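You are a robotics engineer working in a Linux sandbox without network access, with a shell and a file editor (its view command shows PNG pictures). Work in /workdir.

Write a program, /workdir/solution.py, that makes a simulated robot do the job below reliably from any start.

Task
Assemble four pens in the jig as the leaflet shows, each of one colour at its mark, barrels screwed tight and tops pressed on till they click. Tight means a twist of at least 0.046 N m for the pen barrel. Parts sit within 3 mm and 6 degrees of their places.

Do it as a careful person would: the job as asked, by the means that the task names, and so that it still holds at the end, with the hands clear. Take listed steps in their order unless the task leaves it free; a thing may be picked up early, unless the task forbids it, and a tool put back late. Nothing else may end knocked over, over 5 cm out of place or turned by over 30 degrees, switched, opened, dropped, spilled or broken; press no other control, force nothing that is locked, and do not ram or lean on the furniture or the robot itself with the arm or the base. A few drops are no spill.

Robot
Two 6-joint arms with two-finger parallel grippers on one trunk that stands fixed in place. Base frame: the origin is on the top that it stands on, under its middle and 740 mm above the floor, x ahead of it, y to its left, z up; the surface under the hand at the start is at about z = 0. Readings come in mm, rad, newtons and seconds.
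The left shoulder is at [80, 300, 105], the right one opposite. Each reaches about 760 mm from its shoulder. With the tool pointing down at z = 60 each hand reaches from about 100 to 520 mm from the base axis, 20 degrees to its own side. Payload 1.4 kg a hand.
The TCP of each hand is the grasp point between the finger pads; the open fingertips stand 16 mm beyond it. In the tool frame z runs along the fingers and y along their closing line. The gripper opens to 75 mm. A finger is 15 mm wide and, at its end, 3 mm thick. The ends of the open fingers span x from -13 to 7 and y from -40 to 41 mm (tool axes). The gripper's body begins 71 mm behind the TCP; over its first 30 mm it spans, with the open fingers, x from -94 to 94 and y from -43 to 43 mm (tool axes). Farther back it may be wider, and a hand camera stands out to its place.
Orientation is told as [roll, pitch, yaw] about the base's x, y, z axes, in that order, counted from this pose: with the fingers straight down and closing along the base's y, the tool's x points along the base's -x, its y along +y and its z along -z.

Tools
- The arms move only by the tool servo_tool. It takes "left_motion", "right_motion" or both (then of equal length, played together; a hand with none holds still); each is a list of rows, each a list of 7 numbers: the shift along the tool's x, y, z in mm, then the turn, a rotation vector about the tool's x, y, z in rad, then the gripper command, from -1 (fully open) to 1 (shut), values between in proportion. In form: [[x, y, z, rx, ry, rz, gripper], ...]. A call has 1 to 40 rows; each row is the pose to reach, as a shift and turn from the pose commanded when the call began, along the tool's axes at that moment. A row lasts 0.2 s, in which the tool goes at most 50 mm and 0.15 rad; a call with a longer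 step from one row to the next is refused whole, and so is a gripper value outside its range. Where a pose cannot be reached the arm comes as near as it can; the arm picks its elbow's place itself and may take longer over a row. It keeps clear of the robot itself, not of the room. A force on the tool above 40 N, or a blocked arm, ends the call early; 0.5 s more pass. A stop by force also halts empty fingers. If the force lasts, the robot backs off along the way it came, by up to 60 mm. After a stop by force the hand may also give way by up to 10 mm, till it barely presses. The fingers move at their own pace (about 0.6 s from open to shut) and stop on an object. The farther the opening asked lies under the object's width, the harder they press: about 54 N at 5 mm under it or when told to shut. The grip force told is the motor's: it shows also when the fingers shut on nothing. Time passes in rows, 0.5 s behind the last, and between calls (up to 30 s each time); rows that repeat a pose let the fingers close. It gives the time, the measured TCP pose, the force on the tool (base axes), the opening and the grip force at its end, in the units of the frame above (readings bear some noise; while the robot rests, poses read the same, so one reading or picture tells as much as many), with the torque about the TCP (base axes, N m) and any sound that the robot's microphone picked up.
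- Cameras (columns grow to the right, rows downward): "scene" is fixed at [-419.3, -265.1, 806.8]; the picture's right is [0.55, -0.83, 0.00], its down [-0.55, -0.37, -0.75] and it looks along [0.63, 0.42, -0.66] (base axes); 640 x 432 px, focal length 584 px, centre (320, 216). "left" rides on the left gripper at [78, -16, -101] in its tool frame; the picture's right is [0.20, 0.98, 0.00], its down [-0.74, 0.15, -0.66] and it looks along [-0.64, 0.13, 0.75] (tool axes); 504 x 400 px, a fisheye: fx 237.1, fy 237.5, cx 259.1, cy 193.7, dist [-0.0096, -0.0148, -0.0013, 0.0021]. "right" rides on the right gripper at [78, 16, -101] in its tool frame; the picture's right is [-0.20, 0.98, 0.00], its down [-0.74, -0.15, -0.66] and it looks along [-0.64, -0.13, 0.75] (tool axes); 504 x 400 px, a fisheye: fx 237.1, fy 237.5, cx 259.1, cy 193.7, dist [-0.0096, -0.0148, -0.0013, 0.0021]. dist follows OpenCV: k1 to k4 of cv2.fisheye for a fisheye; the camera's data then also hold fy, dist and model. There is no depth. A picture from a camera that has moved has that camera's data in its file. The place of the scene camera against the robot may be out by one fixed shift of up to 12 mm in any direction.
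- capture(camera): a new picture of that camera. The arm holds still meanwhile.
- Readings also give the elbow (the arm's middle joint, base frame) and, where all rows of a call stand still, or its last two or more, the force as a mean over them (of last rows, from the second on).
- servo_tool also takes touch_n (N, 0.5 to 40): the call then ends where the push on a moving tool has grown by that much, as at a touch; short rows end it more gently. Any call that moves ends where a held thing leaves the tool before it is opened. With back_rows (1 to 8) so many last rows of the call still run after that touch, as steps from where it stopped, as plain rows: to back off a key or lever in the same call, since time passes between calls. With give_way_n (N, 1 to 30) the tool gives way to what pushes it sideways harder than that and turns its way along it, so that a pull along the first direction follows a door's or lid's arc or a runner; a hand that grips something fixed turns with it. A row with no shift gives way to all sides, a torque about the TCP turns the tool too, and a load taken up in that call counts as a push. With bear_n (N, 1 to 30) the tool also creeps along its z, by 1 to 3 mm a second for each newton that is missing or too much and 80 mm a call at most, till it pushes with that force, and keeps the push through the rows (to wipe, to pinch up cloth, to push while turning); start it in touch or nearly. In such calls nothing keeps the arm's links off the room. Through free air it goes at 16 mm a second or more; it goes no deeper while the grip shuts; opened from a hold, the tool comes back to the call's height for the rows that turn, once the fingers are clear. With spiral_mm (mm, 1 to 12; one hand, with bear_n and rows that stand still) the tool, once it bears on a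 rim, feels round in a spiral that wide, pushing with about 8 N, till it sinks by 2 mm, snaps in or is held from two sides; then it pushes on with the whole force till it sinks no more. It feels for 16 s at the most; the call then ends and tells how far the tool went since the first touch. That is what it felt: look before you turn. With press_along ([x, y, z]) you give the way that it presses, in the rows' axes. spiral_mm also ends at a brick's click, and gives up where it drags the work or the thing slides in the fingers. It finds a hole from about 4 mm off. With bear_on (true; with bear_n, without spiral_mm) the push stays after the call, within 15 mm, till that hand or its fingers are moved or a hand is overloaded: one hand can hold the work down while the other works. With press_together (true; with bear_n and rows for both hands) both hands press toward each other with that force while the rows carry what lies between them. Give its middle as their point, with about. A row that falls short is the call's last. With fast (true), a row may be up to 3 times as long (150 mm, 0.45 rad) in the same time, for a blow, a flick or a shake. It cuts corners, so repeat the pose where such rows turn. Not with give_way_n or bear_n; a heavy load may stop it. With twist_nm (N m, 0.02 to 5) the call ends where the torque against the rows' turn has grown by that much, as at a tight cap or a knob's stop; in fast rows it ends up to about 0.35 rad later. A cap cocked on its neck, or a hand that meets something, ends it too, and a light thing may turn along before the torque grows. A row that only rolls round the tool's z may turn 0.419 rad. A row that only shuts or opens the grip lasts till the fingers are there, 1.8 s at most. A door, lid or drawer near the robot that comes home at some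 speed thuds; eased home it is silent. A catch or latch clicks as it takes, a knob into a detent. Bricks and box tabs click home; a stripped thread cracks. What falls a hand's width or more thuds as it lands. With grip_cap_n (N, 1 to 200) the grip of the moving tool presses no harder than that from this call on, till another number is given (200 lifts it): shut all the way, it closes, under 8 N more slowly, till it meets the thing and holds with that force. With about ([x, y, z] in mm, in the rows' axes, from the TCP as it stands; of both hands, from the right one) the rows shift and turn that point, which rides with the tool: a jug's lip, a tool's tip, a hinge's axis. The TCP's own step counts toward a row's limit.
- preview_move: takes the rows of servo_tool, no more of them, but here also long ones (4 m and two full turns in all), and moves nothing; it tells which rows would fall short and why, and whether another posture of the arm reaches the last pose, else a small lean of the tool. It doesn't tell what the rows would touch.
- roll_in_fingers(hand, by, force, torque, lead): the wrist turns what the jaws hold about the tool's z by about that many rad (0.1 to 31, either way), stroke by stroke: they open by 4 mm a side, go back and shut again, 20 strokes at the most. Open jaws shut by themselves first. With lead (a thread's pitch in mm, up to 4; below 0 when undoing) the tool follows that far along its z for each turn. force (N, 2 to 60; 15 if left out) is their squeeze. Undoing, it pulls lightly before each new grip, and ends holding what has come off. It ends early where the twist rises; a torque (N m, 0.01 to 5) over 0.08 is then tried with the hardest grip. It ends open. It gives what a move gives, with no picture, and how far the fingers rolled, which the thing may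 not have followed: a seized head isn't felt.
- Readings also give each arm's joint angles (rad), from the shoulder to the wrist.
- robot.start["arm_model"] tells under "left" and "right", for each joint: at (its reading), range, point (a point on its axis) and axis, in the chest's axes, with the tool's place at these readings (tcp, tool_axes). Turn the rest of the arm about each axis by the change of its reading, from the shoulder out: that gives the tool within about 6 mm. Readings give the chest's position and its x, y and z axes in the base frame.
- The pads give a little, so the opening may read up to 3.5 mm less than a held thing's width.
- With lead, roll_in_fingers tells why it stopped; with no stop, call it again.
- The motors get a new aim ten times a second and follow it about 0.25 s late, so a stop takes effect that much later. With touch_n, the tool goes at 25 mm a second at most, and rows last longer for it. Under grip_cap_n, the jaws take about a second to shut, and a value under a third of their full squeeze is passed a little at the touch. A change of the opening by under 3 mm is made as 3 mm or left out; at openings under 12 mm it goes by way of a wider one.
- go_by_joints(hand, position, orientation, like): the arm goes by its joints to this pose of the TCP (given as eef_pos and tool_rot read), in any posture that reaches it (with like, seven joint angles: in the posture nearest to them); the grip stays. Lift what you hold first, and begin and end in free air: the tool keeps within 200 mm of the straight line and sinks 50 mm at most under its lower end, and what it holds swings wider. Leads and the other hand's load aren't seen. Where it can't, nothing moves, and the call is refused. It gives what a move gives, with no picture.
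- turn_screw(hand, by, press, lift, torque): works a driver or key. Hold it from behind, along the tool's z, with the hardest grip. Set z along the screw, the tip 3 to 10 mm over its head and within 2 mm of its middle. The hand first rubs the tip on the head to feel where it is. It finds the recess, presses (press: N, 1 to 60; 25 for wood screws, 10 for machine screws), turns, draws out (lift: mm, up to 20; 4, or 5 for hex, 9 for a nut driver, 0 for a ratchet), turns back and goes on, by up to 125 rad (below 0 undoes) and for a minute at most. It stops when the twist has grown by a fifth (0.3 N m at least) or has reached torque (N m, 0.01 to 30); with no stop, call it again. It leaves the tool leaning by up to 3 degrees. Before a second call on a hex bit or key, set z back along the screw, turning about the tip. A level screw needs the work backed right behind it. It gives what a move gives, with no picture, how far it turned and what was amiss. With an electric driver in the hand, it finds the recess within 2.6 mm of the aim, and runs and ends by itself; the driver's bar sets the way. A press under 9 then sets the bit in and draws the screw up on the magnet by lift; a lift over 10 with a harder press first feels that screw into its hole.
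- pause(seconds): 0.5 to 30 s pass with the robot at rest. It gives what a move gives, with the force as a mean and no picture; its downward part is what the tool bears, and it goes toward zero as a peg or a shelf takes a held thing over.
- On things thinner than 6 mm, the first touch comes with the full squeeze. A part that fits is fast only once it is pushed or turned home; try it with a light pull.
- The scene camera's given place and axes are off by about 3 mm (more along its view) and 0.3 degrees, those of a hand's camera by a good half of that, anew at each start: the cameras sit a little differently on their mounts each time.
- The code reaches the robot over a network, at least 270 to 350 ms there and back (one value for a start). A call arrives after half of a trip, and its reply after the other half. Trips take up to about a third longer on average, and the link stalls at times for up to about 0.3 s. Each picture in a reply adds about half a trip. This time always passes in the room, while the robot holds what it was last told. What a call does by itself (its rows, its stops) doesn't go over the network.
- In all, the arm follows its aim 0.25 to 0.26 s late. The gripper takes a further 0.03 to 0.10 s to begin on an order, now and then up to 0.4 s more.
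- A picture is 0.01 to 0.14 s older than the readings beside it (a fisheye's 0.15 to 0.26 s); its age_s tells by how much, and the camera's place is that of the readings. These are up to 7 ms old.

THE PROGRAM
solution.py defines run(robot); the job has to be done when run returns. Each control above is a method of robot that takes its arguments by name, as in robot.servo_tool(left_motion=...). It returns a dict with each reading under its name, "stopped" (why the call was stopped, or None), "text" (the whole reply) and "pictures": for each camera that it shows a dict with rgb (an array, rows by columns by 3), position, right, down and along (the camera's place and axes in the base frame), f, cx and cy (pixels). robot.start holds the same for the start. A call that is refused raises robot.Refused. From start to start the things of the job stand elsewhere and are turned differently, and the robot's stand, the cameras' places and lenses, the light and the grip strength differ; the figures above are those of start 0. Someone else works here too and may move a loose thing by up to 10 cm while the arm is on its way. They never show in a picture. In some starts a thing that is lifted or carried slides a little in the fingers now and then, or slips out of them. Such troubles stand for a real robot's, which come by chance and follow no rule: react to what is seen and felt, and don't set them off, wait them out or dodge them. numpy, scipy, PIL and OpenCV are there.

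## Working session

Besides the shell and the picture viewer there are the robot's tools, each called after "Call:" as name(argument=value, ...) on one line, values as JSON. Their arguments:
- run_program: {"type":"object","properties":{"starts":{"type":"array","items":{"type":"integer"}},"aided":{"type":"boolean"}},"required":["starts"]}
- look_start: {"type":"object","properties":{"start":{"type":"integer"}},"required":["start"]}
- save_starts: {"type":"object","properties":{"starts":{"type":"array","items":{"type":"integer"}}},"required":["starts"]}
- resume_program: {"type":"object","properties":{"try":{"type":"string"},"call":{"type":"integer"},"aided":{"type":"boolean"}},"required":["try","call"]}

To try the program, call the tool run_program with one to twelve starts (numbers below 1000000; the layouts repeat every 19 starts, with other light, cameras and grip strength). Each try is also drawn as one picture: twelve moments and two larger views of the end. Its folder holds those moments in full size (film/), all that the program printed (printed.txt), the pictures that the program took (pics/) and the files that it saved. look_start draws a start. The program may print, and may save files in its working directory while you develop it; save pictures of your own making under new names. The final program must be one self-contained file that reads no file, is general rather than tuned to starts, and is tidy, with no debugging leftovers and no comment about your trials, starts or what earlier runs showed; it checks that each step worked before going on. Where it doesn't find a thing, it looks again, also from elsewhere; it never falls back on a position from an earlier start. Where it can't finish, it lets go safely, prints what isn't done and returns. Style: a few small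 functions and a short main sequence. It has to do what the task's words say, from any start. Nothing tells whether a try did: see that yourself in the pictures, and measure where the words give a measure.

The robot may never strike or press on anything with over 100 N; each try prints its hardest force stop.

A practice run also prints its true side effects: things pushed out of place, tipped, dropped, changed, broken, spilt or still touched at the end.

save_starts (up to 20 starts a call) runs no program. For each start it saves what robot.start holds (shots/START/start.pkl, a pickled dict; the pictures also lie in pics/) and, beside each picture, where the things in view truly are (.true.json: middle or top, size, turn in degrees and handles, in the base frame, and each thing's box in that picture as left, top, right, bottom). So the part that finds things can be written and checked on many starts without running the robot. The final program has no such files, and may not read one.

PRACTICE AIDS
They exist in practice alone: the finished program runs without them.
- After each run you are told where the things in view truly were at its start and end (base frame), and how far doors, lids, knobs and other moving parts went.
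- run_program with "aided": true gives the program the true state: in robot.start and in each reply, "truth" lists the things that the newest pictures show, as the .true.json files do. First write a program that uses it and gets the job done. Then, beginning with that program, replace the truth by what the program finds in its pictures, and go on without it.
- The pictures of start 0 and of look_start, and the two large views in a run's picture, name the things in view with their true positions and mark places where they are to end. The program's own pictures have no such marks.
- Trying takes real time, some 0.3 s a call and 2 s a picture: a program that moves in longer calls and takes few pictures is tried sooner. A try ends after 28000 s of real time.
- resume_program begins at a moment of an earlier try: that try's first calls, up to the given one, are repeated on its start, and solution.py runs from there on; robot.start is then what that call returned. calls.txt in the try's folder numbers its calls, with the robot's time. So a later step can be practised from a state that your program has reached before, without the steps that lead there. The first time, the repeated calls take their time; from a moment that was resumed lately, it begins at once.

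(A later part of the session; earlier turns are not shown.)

View /tmp/v.png

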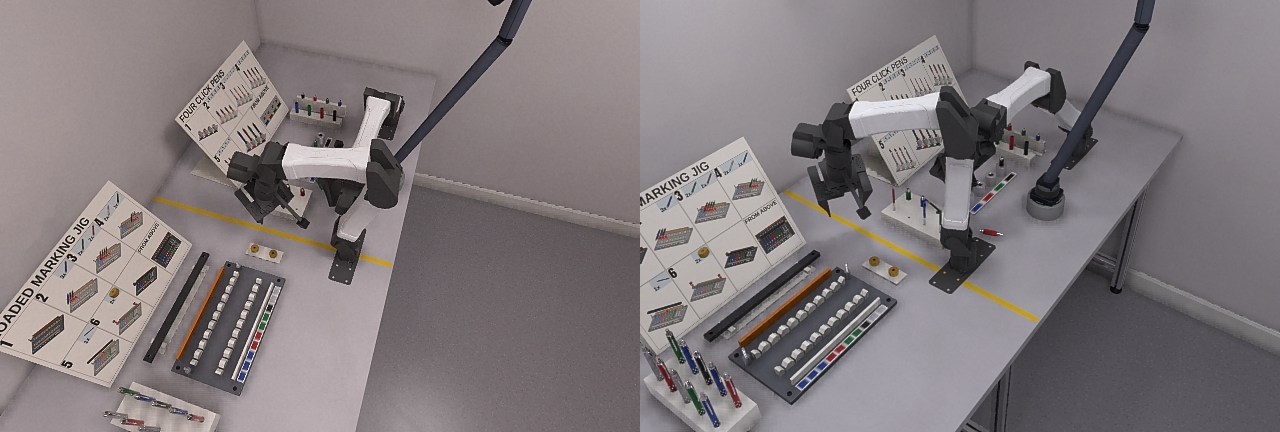

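```bash
cd /workdir/dev; wc -l src/*; cat src/5_job.py
```

```text
  186 src/1_geometry.py
  210 src/2_vision.py
  247 src/3_arm.py
  271 src/4_bench.py
  591 src/5_job.py
 1505 total
# ---------------------------------------------------------------- the job

# pinch, nose (the end that goes in first): heights on the part. width, squeeze: of the grasp.
# summit (of the pen so far), mouth (what the nose goes into), seat (the part's foot when in): heights over the table.
# slack: the difference in height that tells in from out. symmetry: the turn after which the part fits again.
# headings: of the hand at the rack, turned inward; the best first.
Recipe = namedtuple("Recipe", "pinch nose width squeeze summit mouth seat slack symmetry headings")
RECIPES = {
    "grip": Recipe(42, 0, 12.5, 25, 34, 34, 4, 5, np.pi / 3, (0.6, 1.65, -0.45)),
    "refill": Recipe(86, 0, 4.7, 20, 64, 64, 18, 5, 0.01, (0.5, 0, 1, -0.3, -0.5)),
    "barrel": Recipe(59, 0, 12.8, 25, 116, 64, 59, 2.7, 0.01, (0.7, 1.2, 0.2, 1.7)),
    "top": Recipe(41.5, 22, 12.0, 50, 126, 126, 96.5, 3.5, 2 * np.pi, (1.22, 1.57, 1.92)),
}
HOVER = 14  # of a part's foot over its pen, on arrival
AJAR = 36  # the fingers' opening round a part
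STEEP = 1.0  # the hand's lean with a part that it has taken up from lying
SCREWED_SEAT = 56
TIGHT = 0.055  # N m more than a free turn takes; the task asks for 0.046


def turned(pose, hold, heading, symmetry):
    """A part's pose, turned by whole symmetries till the hand that holds it points nearest to heading."""
    now = bearing(-(pose @ inv(hold))[:3, 0])
    return pose @ frame(turn=Z * symmetry * np.round(wrap(heading - now) / symmetry))


def on_axis(bench, colour, height):
    """An upright pose on a pen's axis, turned as the parts are to be. Only a refill's free end is a guide."""
    socket = bench.socket(colour)
    guide = [socket, *(part.pose for part in bench.pens[colour] if part.kind != "refill" or height > 90)][-1]
    return upright(apply(guide, Z * (height - guide[2, 3])), bearing(socket[:, 1]))


def is_steep(hold):
    return -hold[2, 2] < np.cos(STEEP - 0.12)


def carrying(bench, arm, part, height, hold=None):
    """The tool's pose that puts the held part's nose on its pen's axis at some height."""
    recipe, place = RECIPES[part.kind], on_axis(bench, part.colour, height)
    hold = arm.hold if hold is None else hold
    share, symmetry = (0.6, 0.01) if is_steep(hold) else (1, recipe.symmetry)
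    return turned(place, hold, share * arm.heading(place), symmetry) @ frame(-Z * recipe.nose) @ inv(hold)


def plan_grasps(bench, part):
    """Arms, each with a pose on the part from which it reaches the pen too; the nearest and least leaning first."""
    recipe, start = RECIPES[part.kind], upright(part.point(0), bearing(part.pose[:, 0]))

    def gets_away(arm, grasp):
        return arm.margin(arm.raised(grasp, bench.clearance(arm) + recipe.pinch - 10)) > 0.03

    def choices(arm, heading):
        for tilt in np.arange(0.1, 0.85, 0.04):
            hold = PINCH @ inv(attitude(heading * (part.kind == "top"), tilt)) @ frame(-Z * recipe.pinch)
            grasp = turned(start, hold, heading, recipe.symmetry) @ inv(hold)
            end = carrying(bench, arm, part, recipe.summit + recipe.nose + HOVER, hold)
            cramp = max(0.09 - min(map(arm.margin, (grasp, frame(35 * Z) @ grasp, end))), 0)
            if cramp < 0.05 and bench.has_room(grasp, AJAR, part) and gets_away(arm, grasp):
                far = max(norm(pose[:2, 3] - arm.pivots[0, :2]) for pose in (grasp, end))
                yield tilt + far / 500 + 20 * cramp, frame(-apply(start, Z * recipe.pinch)) @ grasp
                if not cramp:
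                    return

    plans = []
    for arm, (rank, inward) in itertools.product(bench.arms, enumerate(recipe.headings)):
        if start[1, 3] * arm.outward > -CROSSING:
            best = sorted(choices(arm, -arm.outward * inward), key=first)[:1]
            plans += [(cost + 0.15 * rank, arm, grasp) for cost, grasp in best]
    if not plans:
        raise Trouble("it is out of reach")
    return [plan[1:] for plan in sorted(plans, key=first)]


def approach(bench, arm, part, grasp, pinch, opening=AJAR):
    """Brings the open fingers round a part. grasp is the tool's pose about the point to pinch."""
    def goal():
        return frame(part.point(pinch)) @ grasp

    seated = part in bench.pens[part.colour]
    loose = [] if seated else [play_at_rest(part, 1)]
    slack = np.array((2.5, 1.5, 2.5) if lies(part) else (1.7, 0.35, 1.5))
    arm.opening = opening
    bench.go(arm, arm.raised(goal(), goal()[2, 3] + 35))
    for tries in range(11):
        bench.look([arm, bench.other(arm)] if seated else [arm], part.colour, loose)
        if bench.support[part] < 5:
            part.missing = not seated
            raise Trouble("it is not where it was seen")
        if (abs(apply(inv(arm.pose), goal()[:3, 3])) < slack + tries ** 2 / 200).all():
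            return
        arm.settle(arm.line(goal(), 6))
    raise Trouble("the hand does not come to rest at it")


def check_hold(arm, part):
    if abs(arm.width - RECIPES[part.kind].width) > 2:
        part.missing, arm.held = arm.held is part, None
        raise Trouble("it is not in the fingers")


def take(arm, part, force):
    """Shuts the fingers on a part; on a top softly at first, as a knock from one finger would turn its clip."""
    arm.hold = inv(arm.pose) @ part.pose
    arm.hold[1, 3] -= apply(arm.hold, Z * RECIPES[part.kind].pinch)[1]
    if part.kind == "top":
        arm.grip(RECIPES["top"].width + 5)
        arm.grip(0, 3.5)
    arm.grip(0, force)
    check_hold(arm, part)


def let_go(arm):
    arm.grip(AJAR)
    arm.held = None
    arm.lift(30, 8)


def at_thread(bench, part):
    """Whether a barrel is down at its grip. Lifted far from there, it might take the grip along."""
    return part.kind == "barrel" and bench.at_pen(part) and part.point(0)[2] < RECIPES["barrel"].mouth + 15


def draw_out(bench, arm, part):
    """Lifts a held part straight out of its rack or its pen."""
    if not bench.at_pen(part):
        arm.lift(36, 6)
    elif not at_thread(bench, part):
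        arm.lift(RECIPES[part.kind].summit + HOVER - part.point(0)[2], 5)


def pick(bench, part, attempt):
    """Takes a part from its rack, or from a pen where it sits badly; returns the arm that holds it."""
    recipe, plans = RECIPES[part.kind], plan_grasps(bench, part)
    arm, grasp = plans[attempt % len(plans)]
    approach(bench, arm, part, grasp, recipe.pinch)
    take(arm, part, recipe.squeeze)
    arm.held = part
    draw_out(bench, arm, part)
    check_hold(arm, part)
    return arm


def nose(arm, part):
    return apply(arm.pose @ arm.hold, Z * RECIPES[part.kind].nose)


def line_up(bench, arm, part, mouth):
    """Hovers the held part's nose just over what it goes into, at that height."""
    def miss():
        return norm((nose(arm, part) - on_axis(bench, part.colour, mouth)[:3, 3])[:2])

    for tries in range(6):
        for _ in range(3):
            arm.settle(arm.line(carrying(bench, arm, part, mouth + 6), 8))
            if miss() < 1.1:
                break
        check_hold(arm, part)
        bench.look([arm, bench.other(arm)], part.colour)
        if miss() < 1.4 + 0.3 * tries:
            return
    raise Trouble("the hand does not come to rest over its pen")


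def lower(bench, arm, part, height, pace, **manner):
    """Moves the nose along the pen's axis toward a height; returns the height that it gets to."""
    arm.move(arm.line(carrying(bench, arm, part, height), pace), **manner)
    check_hold(arm, part)
    return nose(arm, part)[2]


def feel(bench, arm, part, height):
    """Rubs the nose round on the rim that it bears on, out and back in a spiral, so that it can drop in."""
    pose, steps = carrying(bench, arm, part, height) @ arm.hold, np.arange(61)
    shifts = np.interp(steps, (0, 36, 60), (0.3, 2.5, 0)) * np.exp(1j * steps * np.pi / 4)
    twists = 0.2 * np.sin(steps * np.pi / 10)
    arm.move(arm.through(frame((shift.real, shift.imag, 0)) @ pose @ frame(turn=Z * twist) @ inv(arm.hold)
                         for shift, twist in zip(shifts, twists)), shake=0.8)


def enter(bench, arm, part, mouth):
    """Eases the nose into what lies at a height, and tells whether it went in."""
    def sinks():
        return lower(bench, arm, part, mouth - 9, 1.5) < mouth - RECIPES[part.kind].slack

    line_up(bench, arm, part, mouth)
    if not sinks():
        feel(bench, arm, part, mouth - 6)
        return sinks()
    return True


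def lead_in(bench, arm, part):
    """Brings a barrel down over the refill, or a top's clip down beside the barrel."""
    recipe = RECIPES[part.kind]
    if part.kind == "barrel":
        if not enter(bench, arm, part, recipe.summit):
            raise Trouble("it does not go over the refill")
        lower(bench, arm, part, recipe.mouth + 14, 4)
    if part.kind == "top":
        aside = frame(2 * -part.pose[:3, 1] * (1, 1, 0))
        arm.settle(arm.line(aside @ carrying(bench, arm, part, recipe.mouth + recipe.nose + 6)))
        arm.move(arm.line(aside @ carrying(bench, arm, part, recipe.mouth + 8), 3))


def slide_home(bench, arm, part):
    """Slides a part down to its seat, jiggling it; a grip is twisted till its hexagon takes."""
    recipe = RECIPES[part.kind]
    bottom = recipe.seat + recipe.nose
    if recipe.mouth > bottom + 24:
        lower(bench, arm, part, bottom + 14, 4)
    lower(bench, arm, part, bottom - 4, 1.5, shake=0.6, rest=6)
    if is_steep(arm.hold):
        return True
    for angle in (0, 0.1, -0.1, 0.25, -0.25, 0.5, -0.5) if part.kind == "grip" else ():
        if nose(arm, part)[2] > bottom + 3:
            pose = carrying(bench, arm, part, bottom - 4) @ arm.hold @ frame(turn=Z * angle) @ inv(arm.hold)
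            arm.move(arm.line(pose, swing=0.03), shake=1, rest=10)
    return click(bench, arm, part) if part.kind == "top" else nose(arm, part)[2] < bottom + recipe.slack


def set_upright(bench, arm, top):
    """Brings a gripped top, and with it the pen, over the middle of the socket, which has some play."""
    socket = bench.socket(top.colour)
    goal = upright(apply(socket, Z * RECIPES["top"].seat), bearing(socket[:, 1])) @ inv(arm.hold)
    for _ in range(4):
        arm.settle(arm.line(goal))
        if norm((arm.pose - goal)[:2, 3]) < 0.7:
            return


def click(bench, arm, top):
    """Presses a top harder and harder till it is heard to snap in."""
    posture = arm.joints
    for force in (14, 22, 28, 34, 38):
        arm.press(posture, force)
        if "snap" in arm.heard:
            break
    arm.press(posture, 0)
    if "snap" in arm.heard:
        set_upright(bench, arm, top)
    return "snap" in arm.heard


def insert(bench, arm, part):
    recipe, far = RECIPES[part.kind], not at_thread(bench, part)
    if far:
        bench.go(arm, carrying(bench, arm, part, recipe.summit + recipe.nose + HOVER))
        check_hold(arm, part)
    bench.stand_by(bench.other(arm), on_axis(bench, part.colour, recipe.summit))
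    bench.look([arm, bench.other(arm)], part.colour)
    if far:
        lead_in(bench, arm, part)
    for _ in range(3):
        if enter(bench, arm, part, recipe.mouth) and slide_home(bench, arm, part):
            return let_go(arm)
        lower(bench, arm, part, recipe.mouth + 7, 3)
    raise Trouble("it does not go in")


def sits(bench, part):
    """Whether a part is seen to sit in its pen. One that stands too high is noted as loose there."""
    recipe, pen = RECIPES[part.kind], bench.pens[part.colour]
    if part not in pen and bench.at_pen(part) and not bench.holder(part):
        bench.seat(part, recipe.seat)
        bench.look(bench.by_distance(part.pose), part.colour)
        score, rise = max((match(bench.views, part, frame(up * Z) @ part.pose, bench.bodies), up)
                          for up in range(0, 24, 2))
        snapped = any("snap" in arm.heard for arm in bench.arms)
        if not (snapped if part.kind == "top" else score > 0.3 and rise < recipe.slack):
            bench.unseat(part, rise)
    return part in pen


def add(bench, part, attempt):
    if part.missing:
        search(bench, part)
    if not sits(bench, part):
        for arm in bench.arms:
            arm.heard = ""
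        insert(bench, bench.holder(part) or (pick_up if lies(part) else pick)(bench, part, attempt), part)
        if not sits(bench, part):
            raise Trouble("it does not sit right")


def screw(bench, barrel, attempt):
    """Turns a barrel down in strokes, till the fingers slip on it at more than the twist that is asked.

    The first strokes tell what a free turn takes; if it may be tight already, they are made with open fingers."""
    socket, idle = bench.socket(barrel.colour), 4 * (attempt > 0)

    def grasp(roll, height):
        return frame(apply(socket, Z * height)) @ attitude(arm.heading(socket) + roll, tilt) @ inv(PINCH)

    for tilt, arm in itertools.product(np.arange(0, 0.4, 0.04), bench.by_distance(socket)):
        if arm.margin(grasp(0, 109)) > 0.07:
            break
    bench.park(bench.other(arm))
    approach(bench, arm, barrel, attitude(arm.heading(socket), tilt) @ inv(PINCH), 50)
    twists = []
    for stroke in range(-idle, 16):
        arm.roll(grasp(1.45, 109), 0.26, 32)
        squeeze = np.interp(stroke, (6, 7, 12), (28, 42, 54))
        twists.append(arm.roll(grasp(-1.45, 106), 0.2, 32 * (stroke < 0), squeeze))
        spare = np.interp(stroke, (8, 13), (0.03, 0))
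        tight = stroke >= 8 and np.mean(twists[-3:]) - np.median(twists[:5]) > TIGHT + spare
        if tight:
            break
    arm.roll(grasp(0, 109), 0.26, AJAR)
    bench.seat(barrel, SCREWED_SEAT)
    if not tight:
        raise Trouble("it does not get tight")


def cap(bench, top, attempt):
    """Fits a top; as the push leaves the pen leaning, takes it again lightly and sets it upright."""
    add(bench, top, attempt)
    plans = plan_grasps(bench, top)
    arm, grasp = plans[attempt // 2 % len(plans)]
    bench.stand_by(bench.other(arm), top.pose)
    approach(bench, arm, top, grasp, RECIPES["top"].pinch)
    take(arm, top, 15)
    set_upright(bench, arm, top)
    let_go(arm)
    bench.look([arm, bench.other(arm)], top.colour)
    place = apply(bench.socket(top.colour), Z * top.point(30)[2])
    if norm((top.point(30) - place)[:2]) > 1.6 + 0.15 * attempt:
        raise Trouble("its pen leans")


def back_off(bench, arm):
    """After trouble, draws a held part out of its pen; any other hand lets go and gets out of the way."""
    if arm.held:
        arm.held.pose = arm.pose @ arm.hold
        with suppress(Trouble):
            check_hold(arm, arm.held)
    if not arm.opening and (not arm.held or at_thread(bench, arm.held) or "snap" in arm.heard):
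        let_go(arm)
    if arm.held:
        draw_out(bench, arm, arm.held)
    else:
        bench.park(arm)


def put_back(bench, arm, place):
    """Sets the held part down, in its rack or on the table."""
    try:
        bench.go(arm, frame(40 * Z) @ place @ inv(arm.hold))
        for _ in range(2):
            bench.look([arm], arm.held.colour)
            arm.settle(arm.line(frame(36 * Z) @ place @ inv(arm.hold)))
        arm.move(arm.line(place @ inv(arm.hold), 1.5), shake=1, rest=8)
    finally:
        arm.held.pose = place
        let_go(arm)


# ---------------------------------------------------------------- fallen parts

FINGERTIP = frame(15.5 * Z)
CAMERA = block((5, 96), (-36, 36), (-125, -80))
TRUNK = rod(45, 0, 300)
LEAFLET = Solid([(x, y, z) for x, z in ((200, 0), (340, 300), (340, 0)) for y in (-999, 999)])  # from the jig
WORK_AREA = (220, 300)  # each way from the jig
SWEEP = [np.array([x, y, 0]) for x in (-70, 90) for y in (-240, -80, 80, 240)]


def lies(part):
    return part.pose[2, 2] < 0.7


def waist(part):
    """The height on a part of the middle of its colour."""
    heights = part.solids[0].points[:, 2]
    return (heights.min() + heights.max()) / 2


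def on_side(point, direction, height):
    """A lying pose with a part's given height at a point; its x points down."""
    return frame(point, Z * direction) @ frame(turn=Y * np.pi / 2) @ frame(-Z * height)


def play_at_rest(part, scale):
    if lies(part):
        return play_of([part], part.pose @ frame(Z * waist(part)), [scale] * 3, [scale / 50, scale / 50, 0])
    return play_of([part], part.pose, (scale / 2, scale / 2, scale - 1), (0.01, 0.01, 0))


def stray_poses(view, part, bodies):
    """How a part would stand or lie, on the table or a rack, to make a patch that no known body explains."""
    mask = (view.labels == COLOURS.index(part.colour)).astype(np.uint8)
    for body in bodies:
        for solid in (s for s in body.solids if s.dark and body.colour == part.colour):
            cv2.fillConvexPoly(mask, cv2.convexHull(view.project(apply(body.pose, solid.points)).astype(np.int32)), 0)
    _, numbers, stats, _ = cv2.connectedComponentsWithStats(cv2.morphologyEx(mask, cv2.MORPH_OPEN, np.ones((3, 3))))
    _, foot, height = ROWS[part.kind]
    for k, floor in itertools.product(np.flatnonzero((stats[:, 4] > 40) & (stats[:, 4] < 2000)), (0, 30)):
        pixels = np.argwhere(numbers == k)[:, ::-1]
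        yield upright(view.drop(pixels, floor + height).mean(0) + Z * (foot - height), bearing(part.pose[:, 0]))
        points = view.drop(pixels, floor + RECIPES[part.kind].width / 2)
        yield on_side(points.mean(0), bearing(np.linalg.eigh(np.cov(points.T))[1][:, -1]), waist(part))


def glint(view, part):
    """How far a part's bare nose stands out in a view: brighter than both its sides, or, a refill's, darker."""
    across = np.cross(part.pose[:3, 2], part.point(0) - view.pose[:3, 3])
    nose_length, radius = part.solids[0].points[:, 2].min(), RECIPES[part.kind].width / 2 + 0.8
    points = apply(part.pose, np.outer(np.linspace(0.25, 0.85, 15) * nose_length, Z))
    pixels = view.project(points[:, None] + np.outer(np.linspace(-radius, radius, 13), across / norm(across)))
    ink = map_coordinates(view.ink, pixels.T[::-1], order=1, mode="nearest")
    brighter, darker = ink.max(0) - ink[[0, -1]].max(0), ink[[0, -1]].min(0) - ink.min(0)
    return np.median(brighter + darker * (1 if part.kind == "refill" else 0.1))


def spot(bench, views, part):
    """The likeness and pose of a missing part, as some views bear them out best.

    Which way round it lies shows in a grip's tapered outline and in the others' bare noses."""
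    def settled(pose):
        stray = Body(part.kind, part.colour, part.solids, pose)
        freedom = play_at_rest(stray, 3)
        align(views, [stray], [stray, *bench.bodies], freedom)
        support = fit(views, [stray], [stray, *bench.bodies], [freedom])[stray]
        score = np.mean(sorted(match([view], part, stray.pose, bench.bodies) for view in views)[-2:])
        cue = score + support / 500 if part.kind == "grip" else sum(glint(view, stray) for view in views)
        return score, cue, stray

    guesses = [on_axis(bench, part.colour, RECIPES[part.kind].seat + rise) for rise in (0, 8, 16)]
    guesses += [pose for pose in stray_poses(views[-1], part, bench.bodies)
                if (abs(apply(pose, Z * waist(part)) - bench.middle)[:2] < WORK_AREA).all()]
    guesses.sort(key=lambda pose: match(views[-1:], part, pose, bench.bodies))
    best = max(map(settled, guesses[-5:]), key=first)
    if lies(best[2]):
        best = max(best, settled(best[2].pose @ frame(2 * waist(part) * Z, np.pi * X)), key=itemgetter(1))
    return best[0], best[2].pose


def look_down(bench, part, point):
    """A view from over a place on the table."""
    place = frame(np.clip(point, (170, -340, 0), (340, 340, 0)))
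    arm = bench.by_distance(place)[0]
    arm.opening = OPEN
    bench.go(arm, arm.raised(place @ attitude(0.6 * arm.heading(place), 0), bench.clearance(arm)))
    bench.look([arm], part.colour)
    return bench.views[0]


def search(bench, part):
    """Looks over the table for a missing part, from where it was last known outward."""
    for point in [part.point(0), *sorted(SWEEP + bench.middle, key=lambda point: norm(point - part.point(0)))]:
        views = [look_down(bench, part, point)]
        score, pose = spot(bench, views, part)
        if score > 0.4:
            views += [look_down(bench, part, apply(pose, Z * waist(part)) + Y * side) for side in (35, -35)]
            score, pose = spot(bench, views, part)
            if score > 0.55:
                part.pose, part.missing = pose, False
                print(f"{part}: found again" + "; which way its clip points is not known" * (part.kind == "top"))
                return
    raise Trouble("it is nowhere to be seen")


def table_hold(part, tilt, back=0):
    """A lying part's pose in a hand whose fingertips touch the table. A tilt below 0 turns the hand round."""
    recipe = RECIPES[part.kind]
    tip = (recipe.width / 2 - 6 * abs(np.cos(tilt)), 0, recipe.pinch * (1 - back))
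    return FINGERTIP @ inv(frame(tip) @ attitude(np.pi * (tilt < 0), tilt))


def can_take(bench, arm, part, tool):
    """Whether a hand can come down to a pose at a lying part."""
    def has_room(rise):
        hand = Body("hand", "black", shape, arm.raised(tool, tool[2, 3] + rise))
        return all(hand.gap(body) > 1 + 4 * (body.kind in RECIPES) for body in around if body is not part)

    shape = hand_shape(RECIPES[part.kind].width + 8) + [CAMERA]
    around = [Body("fixture", "black", [TRUNK], np.eye(4)), Body("fixture", "black", [LEAFLET], frame(bench.middle)),
              *bench.landmarks]
    return (tool[1, 3] * arm.outward > -CROSSING and arm.margin(tool) > 0.06 and all(map(has_room, (4, 25, 50, 75)))
            and arm.margin(arm.raised(tool, bench.clearance(arm) + 60)) > 0.03)


def clear_place(bench, arm, part, hold):
    """Where a hand can lay a part down behind the jig so that it can be taken steeply."""
    recipe = RECIPES[part.kind]
    for depth, angle, side, taker in itertools.product((110, 85, 135), (1.05, 1.25), (0, 50, -50), bench.arms):
        place = on_side(bench.middle + (depth, side, recipe.width / 2), angle * taker.outward, recipe.pinch)
        laid = Body(part.kind, part.colour, part.solids, place)
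        if (can_take(bench, arm, part, place @ inv(hold))
                and can_take(bench, taker, part, place @ inv(table_hold(part, STEEP)))
                and all(laid.gap(body) > 10 for body in bench.landmarks if body is not part)):
            return place
    raise Trouble("there is no room to lay it down")


def grab(bench, arm, part, tool, hold):
    """Takes a lying part with the fingertips on the table."""
    recipe = RECIPES[part.kind]
    above = frame((recipe.width + 4) * Z - part.point(recipe.pinch)) @ tool
    approach(bench, arm, part, above, recipe.pinch, recipe.width + 8)
    arm.lift(-recipe.width - 16, 2)
    height = (tool @ hold + (arm.pose - tool) @ FINGERTIP)[2, 3]
    part.pose = frame_of((*part.point(0)[:2], height), (tool @ hold)[:3, :3].T)
    take(arm, part, recipe.squeeze)
    arm.held = part
    arm.lift(45, 6)
    check_hold(arm, part)


def ways_to_take(bench, part, holds):
    """Arms that can get a lying part into one of some holds, each with the tool's pose; it may lean sideways."""
    for lean, hold, arm in itertools.product((0, 0.3, -0.3), holds, bench.by_distance(part.pose)):
        tool = part.pose @ frame(turn=Z * lean) @ inv(hold)
        if can_take(bench, arm, part, tool):
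            yield arm, tool, hold


def shift(bench, part):
    """Moves a lying part to a clear place, where it shows better which way round it is."""
    holds = [table_hold(part, tilt * side, back)
             for back in (0.3, 0.5, 0, 0.7) for tilt in (1.57, 1.3, 1.85, 1.0, 2.15) for side in (1, -1)]
    for arm, tool, hold in ways_to_take(bench, part, holds):
        try:
            place = clear_place(bench, arm, part, hold)
        except Trouble:
            continue
        grab(bench, arm, part, tool, hold)
        put_back(bench, arm, place)
        part.missing = True
        return search(bench, part)


def pick_up(bench, part, attempt):
    """Takes up a lying part so that it can be stood in its pen; returns the arm that holds it."""
    if part.kind == "top":
        raise Trouble("it has fallen over, and its clip cannot be set from there")
    steep = [table_hold(part, STEEP)]
    if not any(ways_to_take(bench, part, steep)):
        shift(bench, part)
    for arm, tool, hold in ways_to_take(bench, part, steep):
        grab(bench, arm, part, tool, hold)
        return arm
    raise Trouble("it lies where the fingers cannot get at it")


# ---------------------------------------------------------------- the sequence

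def persist(step, bench, part):
    """Tries a step a few times and tells whether it worked."""
    place = part.pose
    for attempt in range(6):
        try:
            step(bench, part, attempt)
            return True
        except Trouble as trouble:
            print(f"{part}: {trouble}")
            for arm in sorted(bench.arms, key=lambda arm: -arm.opening):
                with suppress(Trouble):
                    back_off(bench, arm)
    if arm := bench.holder(part):
        with suppress(Trouble):
            put_back(bench, arm, clear_place(bench, arm, part, arm.hold) if is_steep(arm.hold) else place)
    return False


def assemble(bench):
    """The leaflet's steps, each for all four pens. Returns the pens that got stuck, with the step."""
    stuck = {}
    for step, kind in (add, "grip"), (add, "refill"), (add, "barrel"), (screw, "barrel"), (cap, "top"):
        rack = bench.rows[kind][0].pose
        for colour in sorted(COLOURS, key=lambda colour: -norm((bench.socket(colour) - rack)[:2, 3])):
            if colour not in stuck and not persist(step, bench, bench.part(kind, colour)):
                stuck[colour] = f"{'tightening' if step is screw else 'fitting'} its {kind}"
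    return stuck


def run(robot):
    bench = Bench(robot)
    try:
        bench.survey()
        stuck = assemble(bench)
    except Trouble as trouble:
        stuck = dict.fromkeys(COLOURS, f"the start: {trouble}")
    for arm in bench.arms:
        arm.opening = OPEN
        with suppress(Trouble):
            bench.park(arm)
    for colour, step in stuck.items():
        print(f"Not done: the {colour} pen, from {step}")
    if not stuck:
        print("All four pens are assembled.")
```

```bash
cd /workdir/dev; cat src/4_bench.py; cat build.py; cat ed.py
```

```text
# ---------------------------------------------------------------- finding things

# Where the left hand looks from (x, y, z, heading); the right one does so mirrored.
VIEWPOINTS = [(205, 105, 160, 0), (195, 200, 165, 0), (215, 320, 165, 0), (270, 170, 160, -0.6),
              (280, 80, 160, 0), (280, 260, 170, 0), (175, 120, 160, 0), (290, 350, 170, -0.2)]
ROOM = 230  # kept between the two hands
CROSSING = 240  # how far a hand may go over to the other one's side


def patches(view, colour):
    """The middles of a colour's patches."""
    _, _, stats, middles = cv2.connectedComponentsWithStats((view.labels == colour).astype(np.uint8))
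    return middles[1:][stats[1:, cv2.CC_STAT_AREA] >= 20]


def make_row(kind, pose, colours):
    """A rack or the jig, followed by the four things in it."""
    pitch, foot, _ = ROWS[kind]
    return [Body("fixture", "black", FIXTURES[kind], pose)] + [
        Body(kind, colour, SHAPES[kind], pose @ frame((pitch * (k - 1.5), 0, foot)))
        for k, colour in enumerate(colours)]


def row_guesses(view, kind):
    """Rows that a blue, a red and a green patch at the right spacing may belong to."""
    pitch, _, height = ROWS[kind]
    spots = [view.drop(patches(view, k), height)[:, :2] @ (1, 1j) for k in range(3)]
    for trio in itertools.product(*[s[(abs(s) < 650) & (s.real > 50)] for s in spots]):
        trio = np.array(trio)
        for slots in itertools.permutations(range(4), 3):
            places = pitch * (np.array(slots) - 1.5)
            spread = places - places.mean()
            direction = spread @ trio / (spread @ spread)
            middle = trio.mean() - direction * places.mean()
            forward = -direction.imag if kind == "mark" else direction.real
            if forward > 0 and abs(abs(direction) - 1) < 0.2 and abs(middle + direction * places - trio).max() < 6:
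                colours = [COLOURS[slots.index(k)] if k in slots else "black" for k in range(4)]
                yield make_row(kind, frame((middle.real, middle.imag, 0), Z * np.angle(direction)), colours)


def likeness(view, row):
    """How well a row, moved within the camera's doubt, matches the picture: 0 to 1."""
    freedom = play_of(row, row[0].pose, (3, 3, 10), (0.03, 0.05, 0.03))
    align([view], row[1:], row, freedom)
    support = fit([view], row[1:], row, [freedom], (4, 2))
    counts = np.bincount(view.features(row[1:], row, outline=True)[2], minlength=4)
    shares = [support[body] / max(count, 15) * view.overlap(body, row) for body, count in zip(row[1:], counts)]
    centre = row[0].pose[:3, 3]
    level = frame(centre - (centre - view.pose[:3, 3]) * centre[2] / (centre[2] - view.pose[2, 3]),
                  Z * bearing(row[0].pose[:, 0])) @ inv(row[0].pose)
    for body in row:
        body.pose = level @ body.pose
    return np.mean(shares) * (min(shares) > 0.08)


def sightings(view, kinds):
    """The rows that a view may show, each with its likeness."""
    guesses = [row for kind in kinds for row in row_guesses(view, kind)
               if norm((row[0].pose - view.pose)[:2, 3]) < 300]
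    return [(score, row) for row in guesses if (score := likeness(view, row)) > 0.2]


def best_rows(guesses):
    """The likeliest choice of one row of each kind, no two in the same place."""
    kinds, places, best = list(ROWS), [], {}
    for score, row in sorted(guesses, key=first, reverse=True):
        places.append(row[0].pose)
        place = next(k for k, pose in enumerate(places)
                     if (abs(apply(inv(pose), row[0].pose[:3, 3])[:2]) < (120, 36)).all())
        best.setdefault((kinds.index(row[1].kind), place), (score, row))
    scores = np.zeros((len(kinds), len(places)))
    for cell, (score, _) in best.items():
        scores[cell] = score
    return {kinds[cell[0]]: best[cell][1] for cell in zip(*linear_sum_assignment(-scores)) if cell in best}


def match(views, part, pose, bodies):
    """How well some views show a part at a pose: 0 to 1."""
    near = [body for body in bodies if body is not part and norm((body.pose - pose)[:2, 3]) < 130]
    return np.mean([view.overlap(Body(part.kind, part.colour, part.solids, pose), near) for view in views])


def find_hold(view, views, bodies):
    """Looks for a held part where it may have slid or tipped in the fingers; returns the play that it has there."""
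    part = view.arm.held
    slid = max(range(-12, 13, 3), key=lambda d: match(views, part, part.pose @ frame(d * Z), bodies) - abs(d) / 200)
    part.pose = part.pose @ frame(slid * Z)
    freedom = play_of([part], view.hand.pose @ PINCH, (1, 0.3, 1.5), (0.015, 0.05, 0.02))
    align(views, [part], bodies, freedom)
    return freedom


class Bench:
    """Both arms, and where everything is as far as the pictures have told."""

    def __init__(self, robot):
        self.arms = [Arm(robot, "left"), Arm(robot, "right")]
        self.rows = {}
        self.pens = {colour: [] for colour in COLOURS}
        self.wobbles = {colour: [] for colour in COLOURS}
        self.views, self.support = [], {}

    @property
    def bodies(self):
        return [body for row in self.rows.values() for body in row if not body.missing]

    @property
    def landmarks(self):
        held = [arm.held for arm in self.arms]
        return [body for body in self.bodies if body not in held]

    @property
    def middle(self):
        return np.mean([self.socket(colour)[:3, 3] for colour in COLOURS], axis=0)

    def part(self, kind, colour):
        return next(body for body in self.rows[kind][1:] if body.colour == colour)

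    def socket(self, colour):
        """The pose of the socket behind a colour's mark, at the height of the table."""
        return self.part("mark", colour).pose @ frame((0, 28.8, -ROWS["mark"][1]))

    def other(self, arm):
        return self.arms[arm is self.arms[0]]

    def holder(self, part):
        return next((arm for arm in self.arms if arm.held is part), None)

    def at_pen(self, part):
        return norm((part.pose - self.socket(part.colour))[:2, 3]) < 15

    def by_distance(self, pose):
        return sorted(self.arms, key=lambda arm: norm(pose[:2, 3] - arm.pivots[0, :2]))

    def clearance(self, arm):
        """The height at which a hand, with what it holds, passes over everything."""
        tops = [apply(body.pose, solid.points)[:, 2].max() for body in self.landmarks for solid in body.solids]
        return max(tops, default=120) + 20 + (norm(arm.hold[:3, 3]) if arm.held else 18)

    def has_room(self, pose, opening, part):
        """Whether a hand at a pose is clear of the fixtures, and well clear of all parts but one."""
        hand = Body("hand", "black", hand_shape(opening), pose)
        return all(hand.gap(body) > 4 * (body.kind != "fixture") for body in self.landmarks if body is not part)

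    def stand_by(self, arm, pose):
        """Sets a hand beside a place, out of the other's way, with its camera on that place."""
        x, y, z = pose[:3, 3]
        spot = np.array([min(x + 20, 300), y + ROOM * arm.outward, np.clip(z + 50, self.clearance(arm), 190)])
        if norm(spot - arm.aimed_pose[:3, 3]) > 15:
            arm.travel(frame(spot) @ attitude(-0.55 * arm.outward, 0.35), self.clearance(arm))

    def park(self, arm):
        arm.travel(frame((240, 280 * arm.outward, 190)) @ attitude(0, 0.3), self.clearance(arm))

    def go(self, arm, pose):
        """Takes a hand over everything to a pose; the other one makes room first."""
        other = self.other(arm)
        if (other.aimed_pose[1, 3] - pose[1, 3]) * other.outward < ROOM - 15:
            self.stand_by(other, frame((280, *pose[1:3, 3])))
        arm.travel(pose, self.clearance(arm))

    def survey(self):
        """Finds the jig and the racks, looking from more places while any is missing."""
        views = []
        for number, (x, y, z, heading) in enumerate(VIEWPOINTS):
            for arm in self.arms:
                self.go(arm, frame((x, y * arm.outward, z)) @ attitude(heading * arm.outward, 0.2))
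                views.append(arm.view())
                arm.calibrate([view for view in views if view.arm is arm])
            if number >= 2 and self.chart(views):
                self.find_hexagons(views)
                return self.centre(views)
        raise Trouble("could not find the jig and all four racks")

    def chart(self, views):
        """Ties the views together by the rows that they share, adding each row as it comes up."""
        rough = best_rows([guess for view in views for guess in sightings(view, ROWS)])
        self.rows = {}
        for number, view in enumerate(views * 2):
            view.hand.pose = view.arm.forward(view.joints + view.arm.offset)[0]
            view.pose = view.hand.pose @ view.arm.mount
            if self.rows:
                align([view], self.bodies, self.bodies, view.arm.looseness(view))
                fit([view], self.bodies, self.bodies, [view.arm.looseness(view)])
            guesses = [(score, row) for score, row in sightings(view, [kind for kind in rough if kind not in self.rows])
                       if norm((row[0].pose - rough[row[1].kind][0].pose)[:2, 3]) < 40]
            self.rows.update(best_rows(guesses))
            if self.rows:
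                self.adjust(views[:number + 1])
                view.arm.learn(view)
                view.arm.doubt = 0.02
        scores = sorted(self.borne_out(row, views) for row in self.rows.values())
        return len(scores) == len(ROWS) and scores[1] > 0.5

    def borne_out(self, row, views):
        """How well the best view shows a row as it is charted; the thin refills never show well."""
        return max(np.mean([match([view], part, part.pose, self.bodies) for part in row[1:]]) for view in views)

    def adjust(self, views):
        rows = [play_of(row, row[0].pose, (10, 10, 0), (0, 0, 0.05)) for row in self.rows.values()]
        leans = [play_of([part], part.pose, (0.3, 0.3, 0), (0.02, 0.02, 0)) for part in self.rows.get("refill", [])[1:]]
        fit(views, self.bodies, self.bodies, [v.arm.looseness(v) for v in views] + rows + leans, (7, 5, 3, 2))

    def find_hexagons(self, views):
        """How each grip is turned shows in its width from different sides."""
        for grip in self.rows.get("grip", [])[1:]:
            start, results = grip.pose, []
            for angle in np.radians(np.arange(0, 60, 12)):
                grip.pose = start @ frame(turn=Z * angle)
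                freedom = play_of([grip], grip.pose, (0.3, 0.3, 0), (0, 0, 0.2))
                results.append((fit(views, [grip], self.bodies, [freedom], (2, 2))[grip], grip.pose))
            grip.pose = max(results, key=first)[1]

    def centre(self, views):
        """Shifts the whole map to where each arm's joint offsets come out most alike in all views."""
        def shift(x):
            return frame((x[0], x[1], 0), Z * x[2] / 300)

        def misfit(x):
            offsets = [np.array([arm.inverse(shift(x) @ v.hand.pose, v.joints) - v.joints
                                 for v in views if v.arm is arm]) for arm in self.arms]
            return np.concatenate([(o - 0.9 * o.mean(0)).ravel() for o in offsets])

        best = shift(least_squares(misfit, np.ones(3), diff_step=0.01).x)
        for thing in self.bodies + views + [view.hand for view in views]:
            thing.pose = best @ thing.pose
        for view in views:
            view.arm.learn(view)
            view.arm.doubt = 0.012

    def seat(self, part, height):
        """Notes that a part is in its pen, which has some play in its socket, as the part has in the pen."""
        pen, socket = self.pens[part.colour], self.socket(part.colour)
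        base = pen[0].pose if pen else socket
        part.pose = base @ upright(Z * (height - base[2, 3]), bearing((inv(base) @ part.pose)[:, 0]))
        if part not in pen:
            pen.append(part)
        if len(pen) == 1:
            self.wobbles[part.colour] = [play_of(pen, socket @ frame(20 * Z), (0.3, 0.3, 0), (0.025, 0.025, 0))]
        else:
            lean = 0.025 if part.kind == "refill" else 0.012
            self.wobbles[part.colour][1:] = [play_of([part], part.pose, (0.2, 0.2, 0), (lean, lean, 0))]

    def unseat(self, part, rise):
        self.pens[part.colour].remove(part)
        del self.wobbles[part.colour][-1]
        part.pose = frame(rise * Z) @ part.pose

    def look(self, arms, colour, loose=()):
        """Takes a picture with each arm; updates the arms, what they hold, the pens and the loose freedoms."""
        views = [arm.view() for arm in arms]
        bodies = self.bodies + [view.hand for view in views]
        holders = [view for view in views if view.arm.held]
        for view in holders:
            view.arm.held.pose = view.hand.pose @ view.arm.hold
        freedoms = [view.arm.looseness(view) for view in views]
        for view, freedom in zip(views, freedoms):
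            align([view], [body for body in self.landmarks if body.kind != "fixture"], bodies, freedom)
        if len(self.pens[colour]) > 1:
            for wobble in self.wobbles[colour]:
                align(views, self.pens[colour], bodies, wobble)
        for view in holders:
            freedoms.append(find_hold(view, views, bodies))
        self.support = fit(views, self.bodies, bodies, [*freedoms, *sum(self.wobbles.values(), []), *loose])
        for view in views:
            view.arm.learn(view)
        for view in holders:
            view.arm.hold = inv(view.hand.pose) @ view.arm.held.pose
        self.views = views


import sys,glob
src=''.join(open(f).read() for f in sorted(glob.glob('/workdir/dev/src/*.py')))
open('/workdir/dev/core.py','w').write(src)
extra=''.join('\n\n'+open('/workdir/dev/'+f).read() for f in sys.argv[1:])
open('/workdir/solution.py','w').write(src.rstrip('\n')+'\n'+extra)
def sub(f,a,b):
    f='/workdir/dev/src/'+f
    s=open(f).read();assert s.count(a)==1,(f,a,s.count(a));open(f,'w').write(s.replace(a,b))
def cut(f,a,b,new):
    f='/workdir/dev/src/'+f
    s=open(f).read();i=s.index(a);j=s.index(b,i) if b else len(s);open(f,'w').write(s[:i]+new+s[j:])
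```

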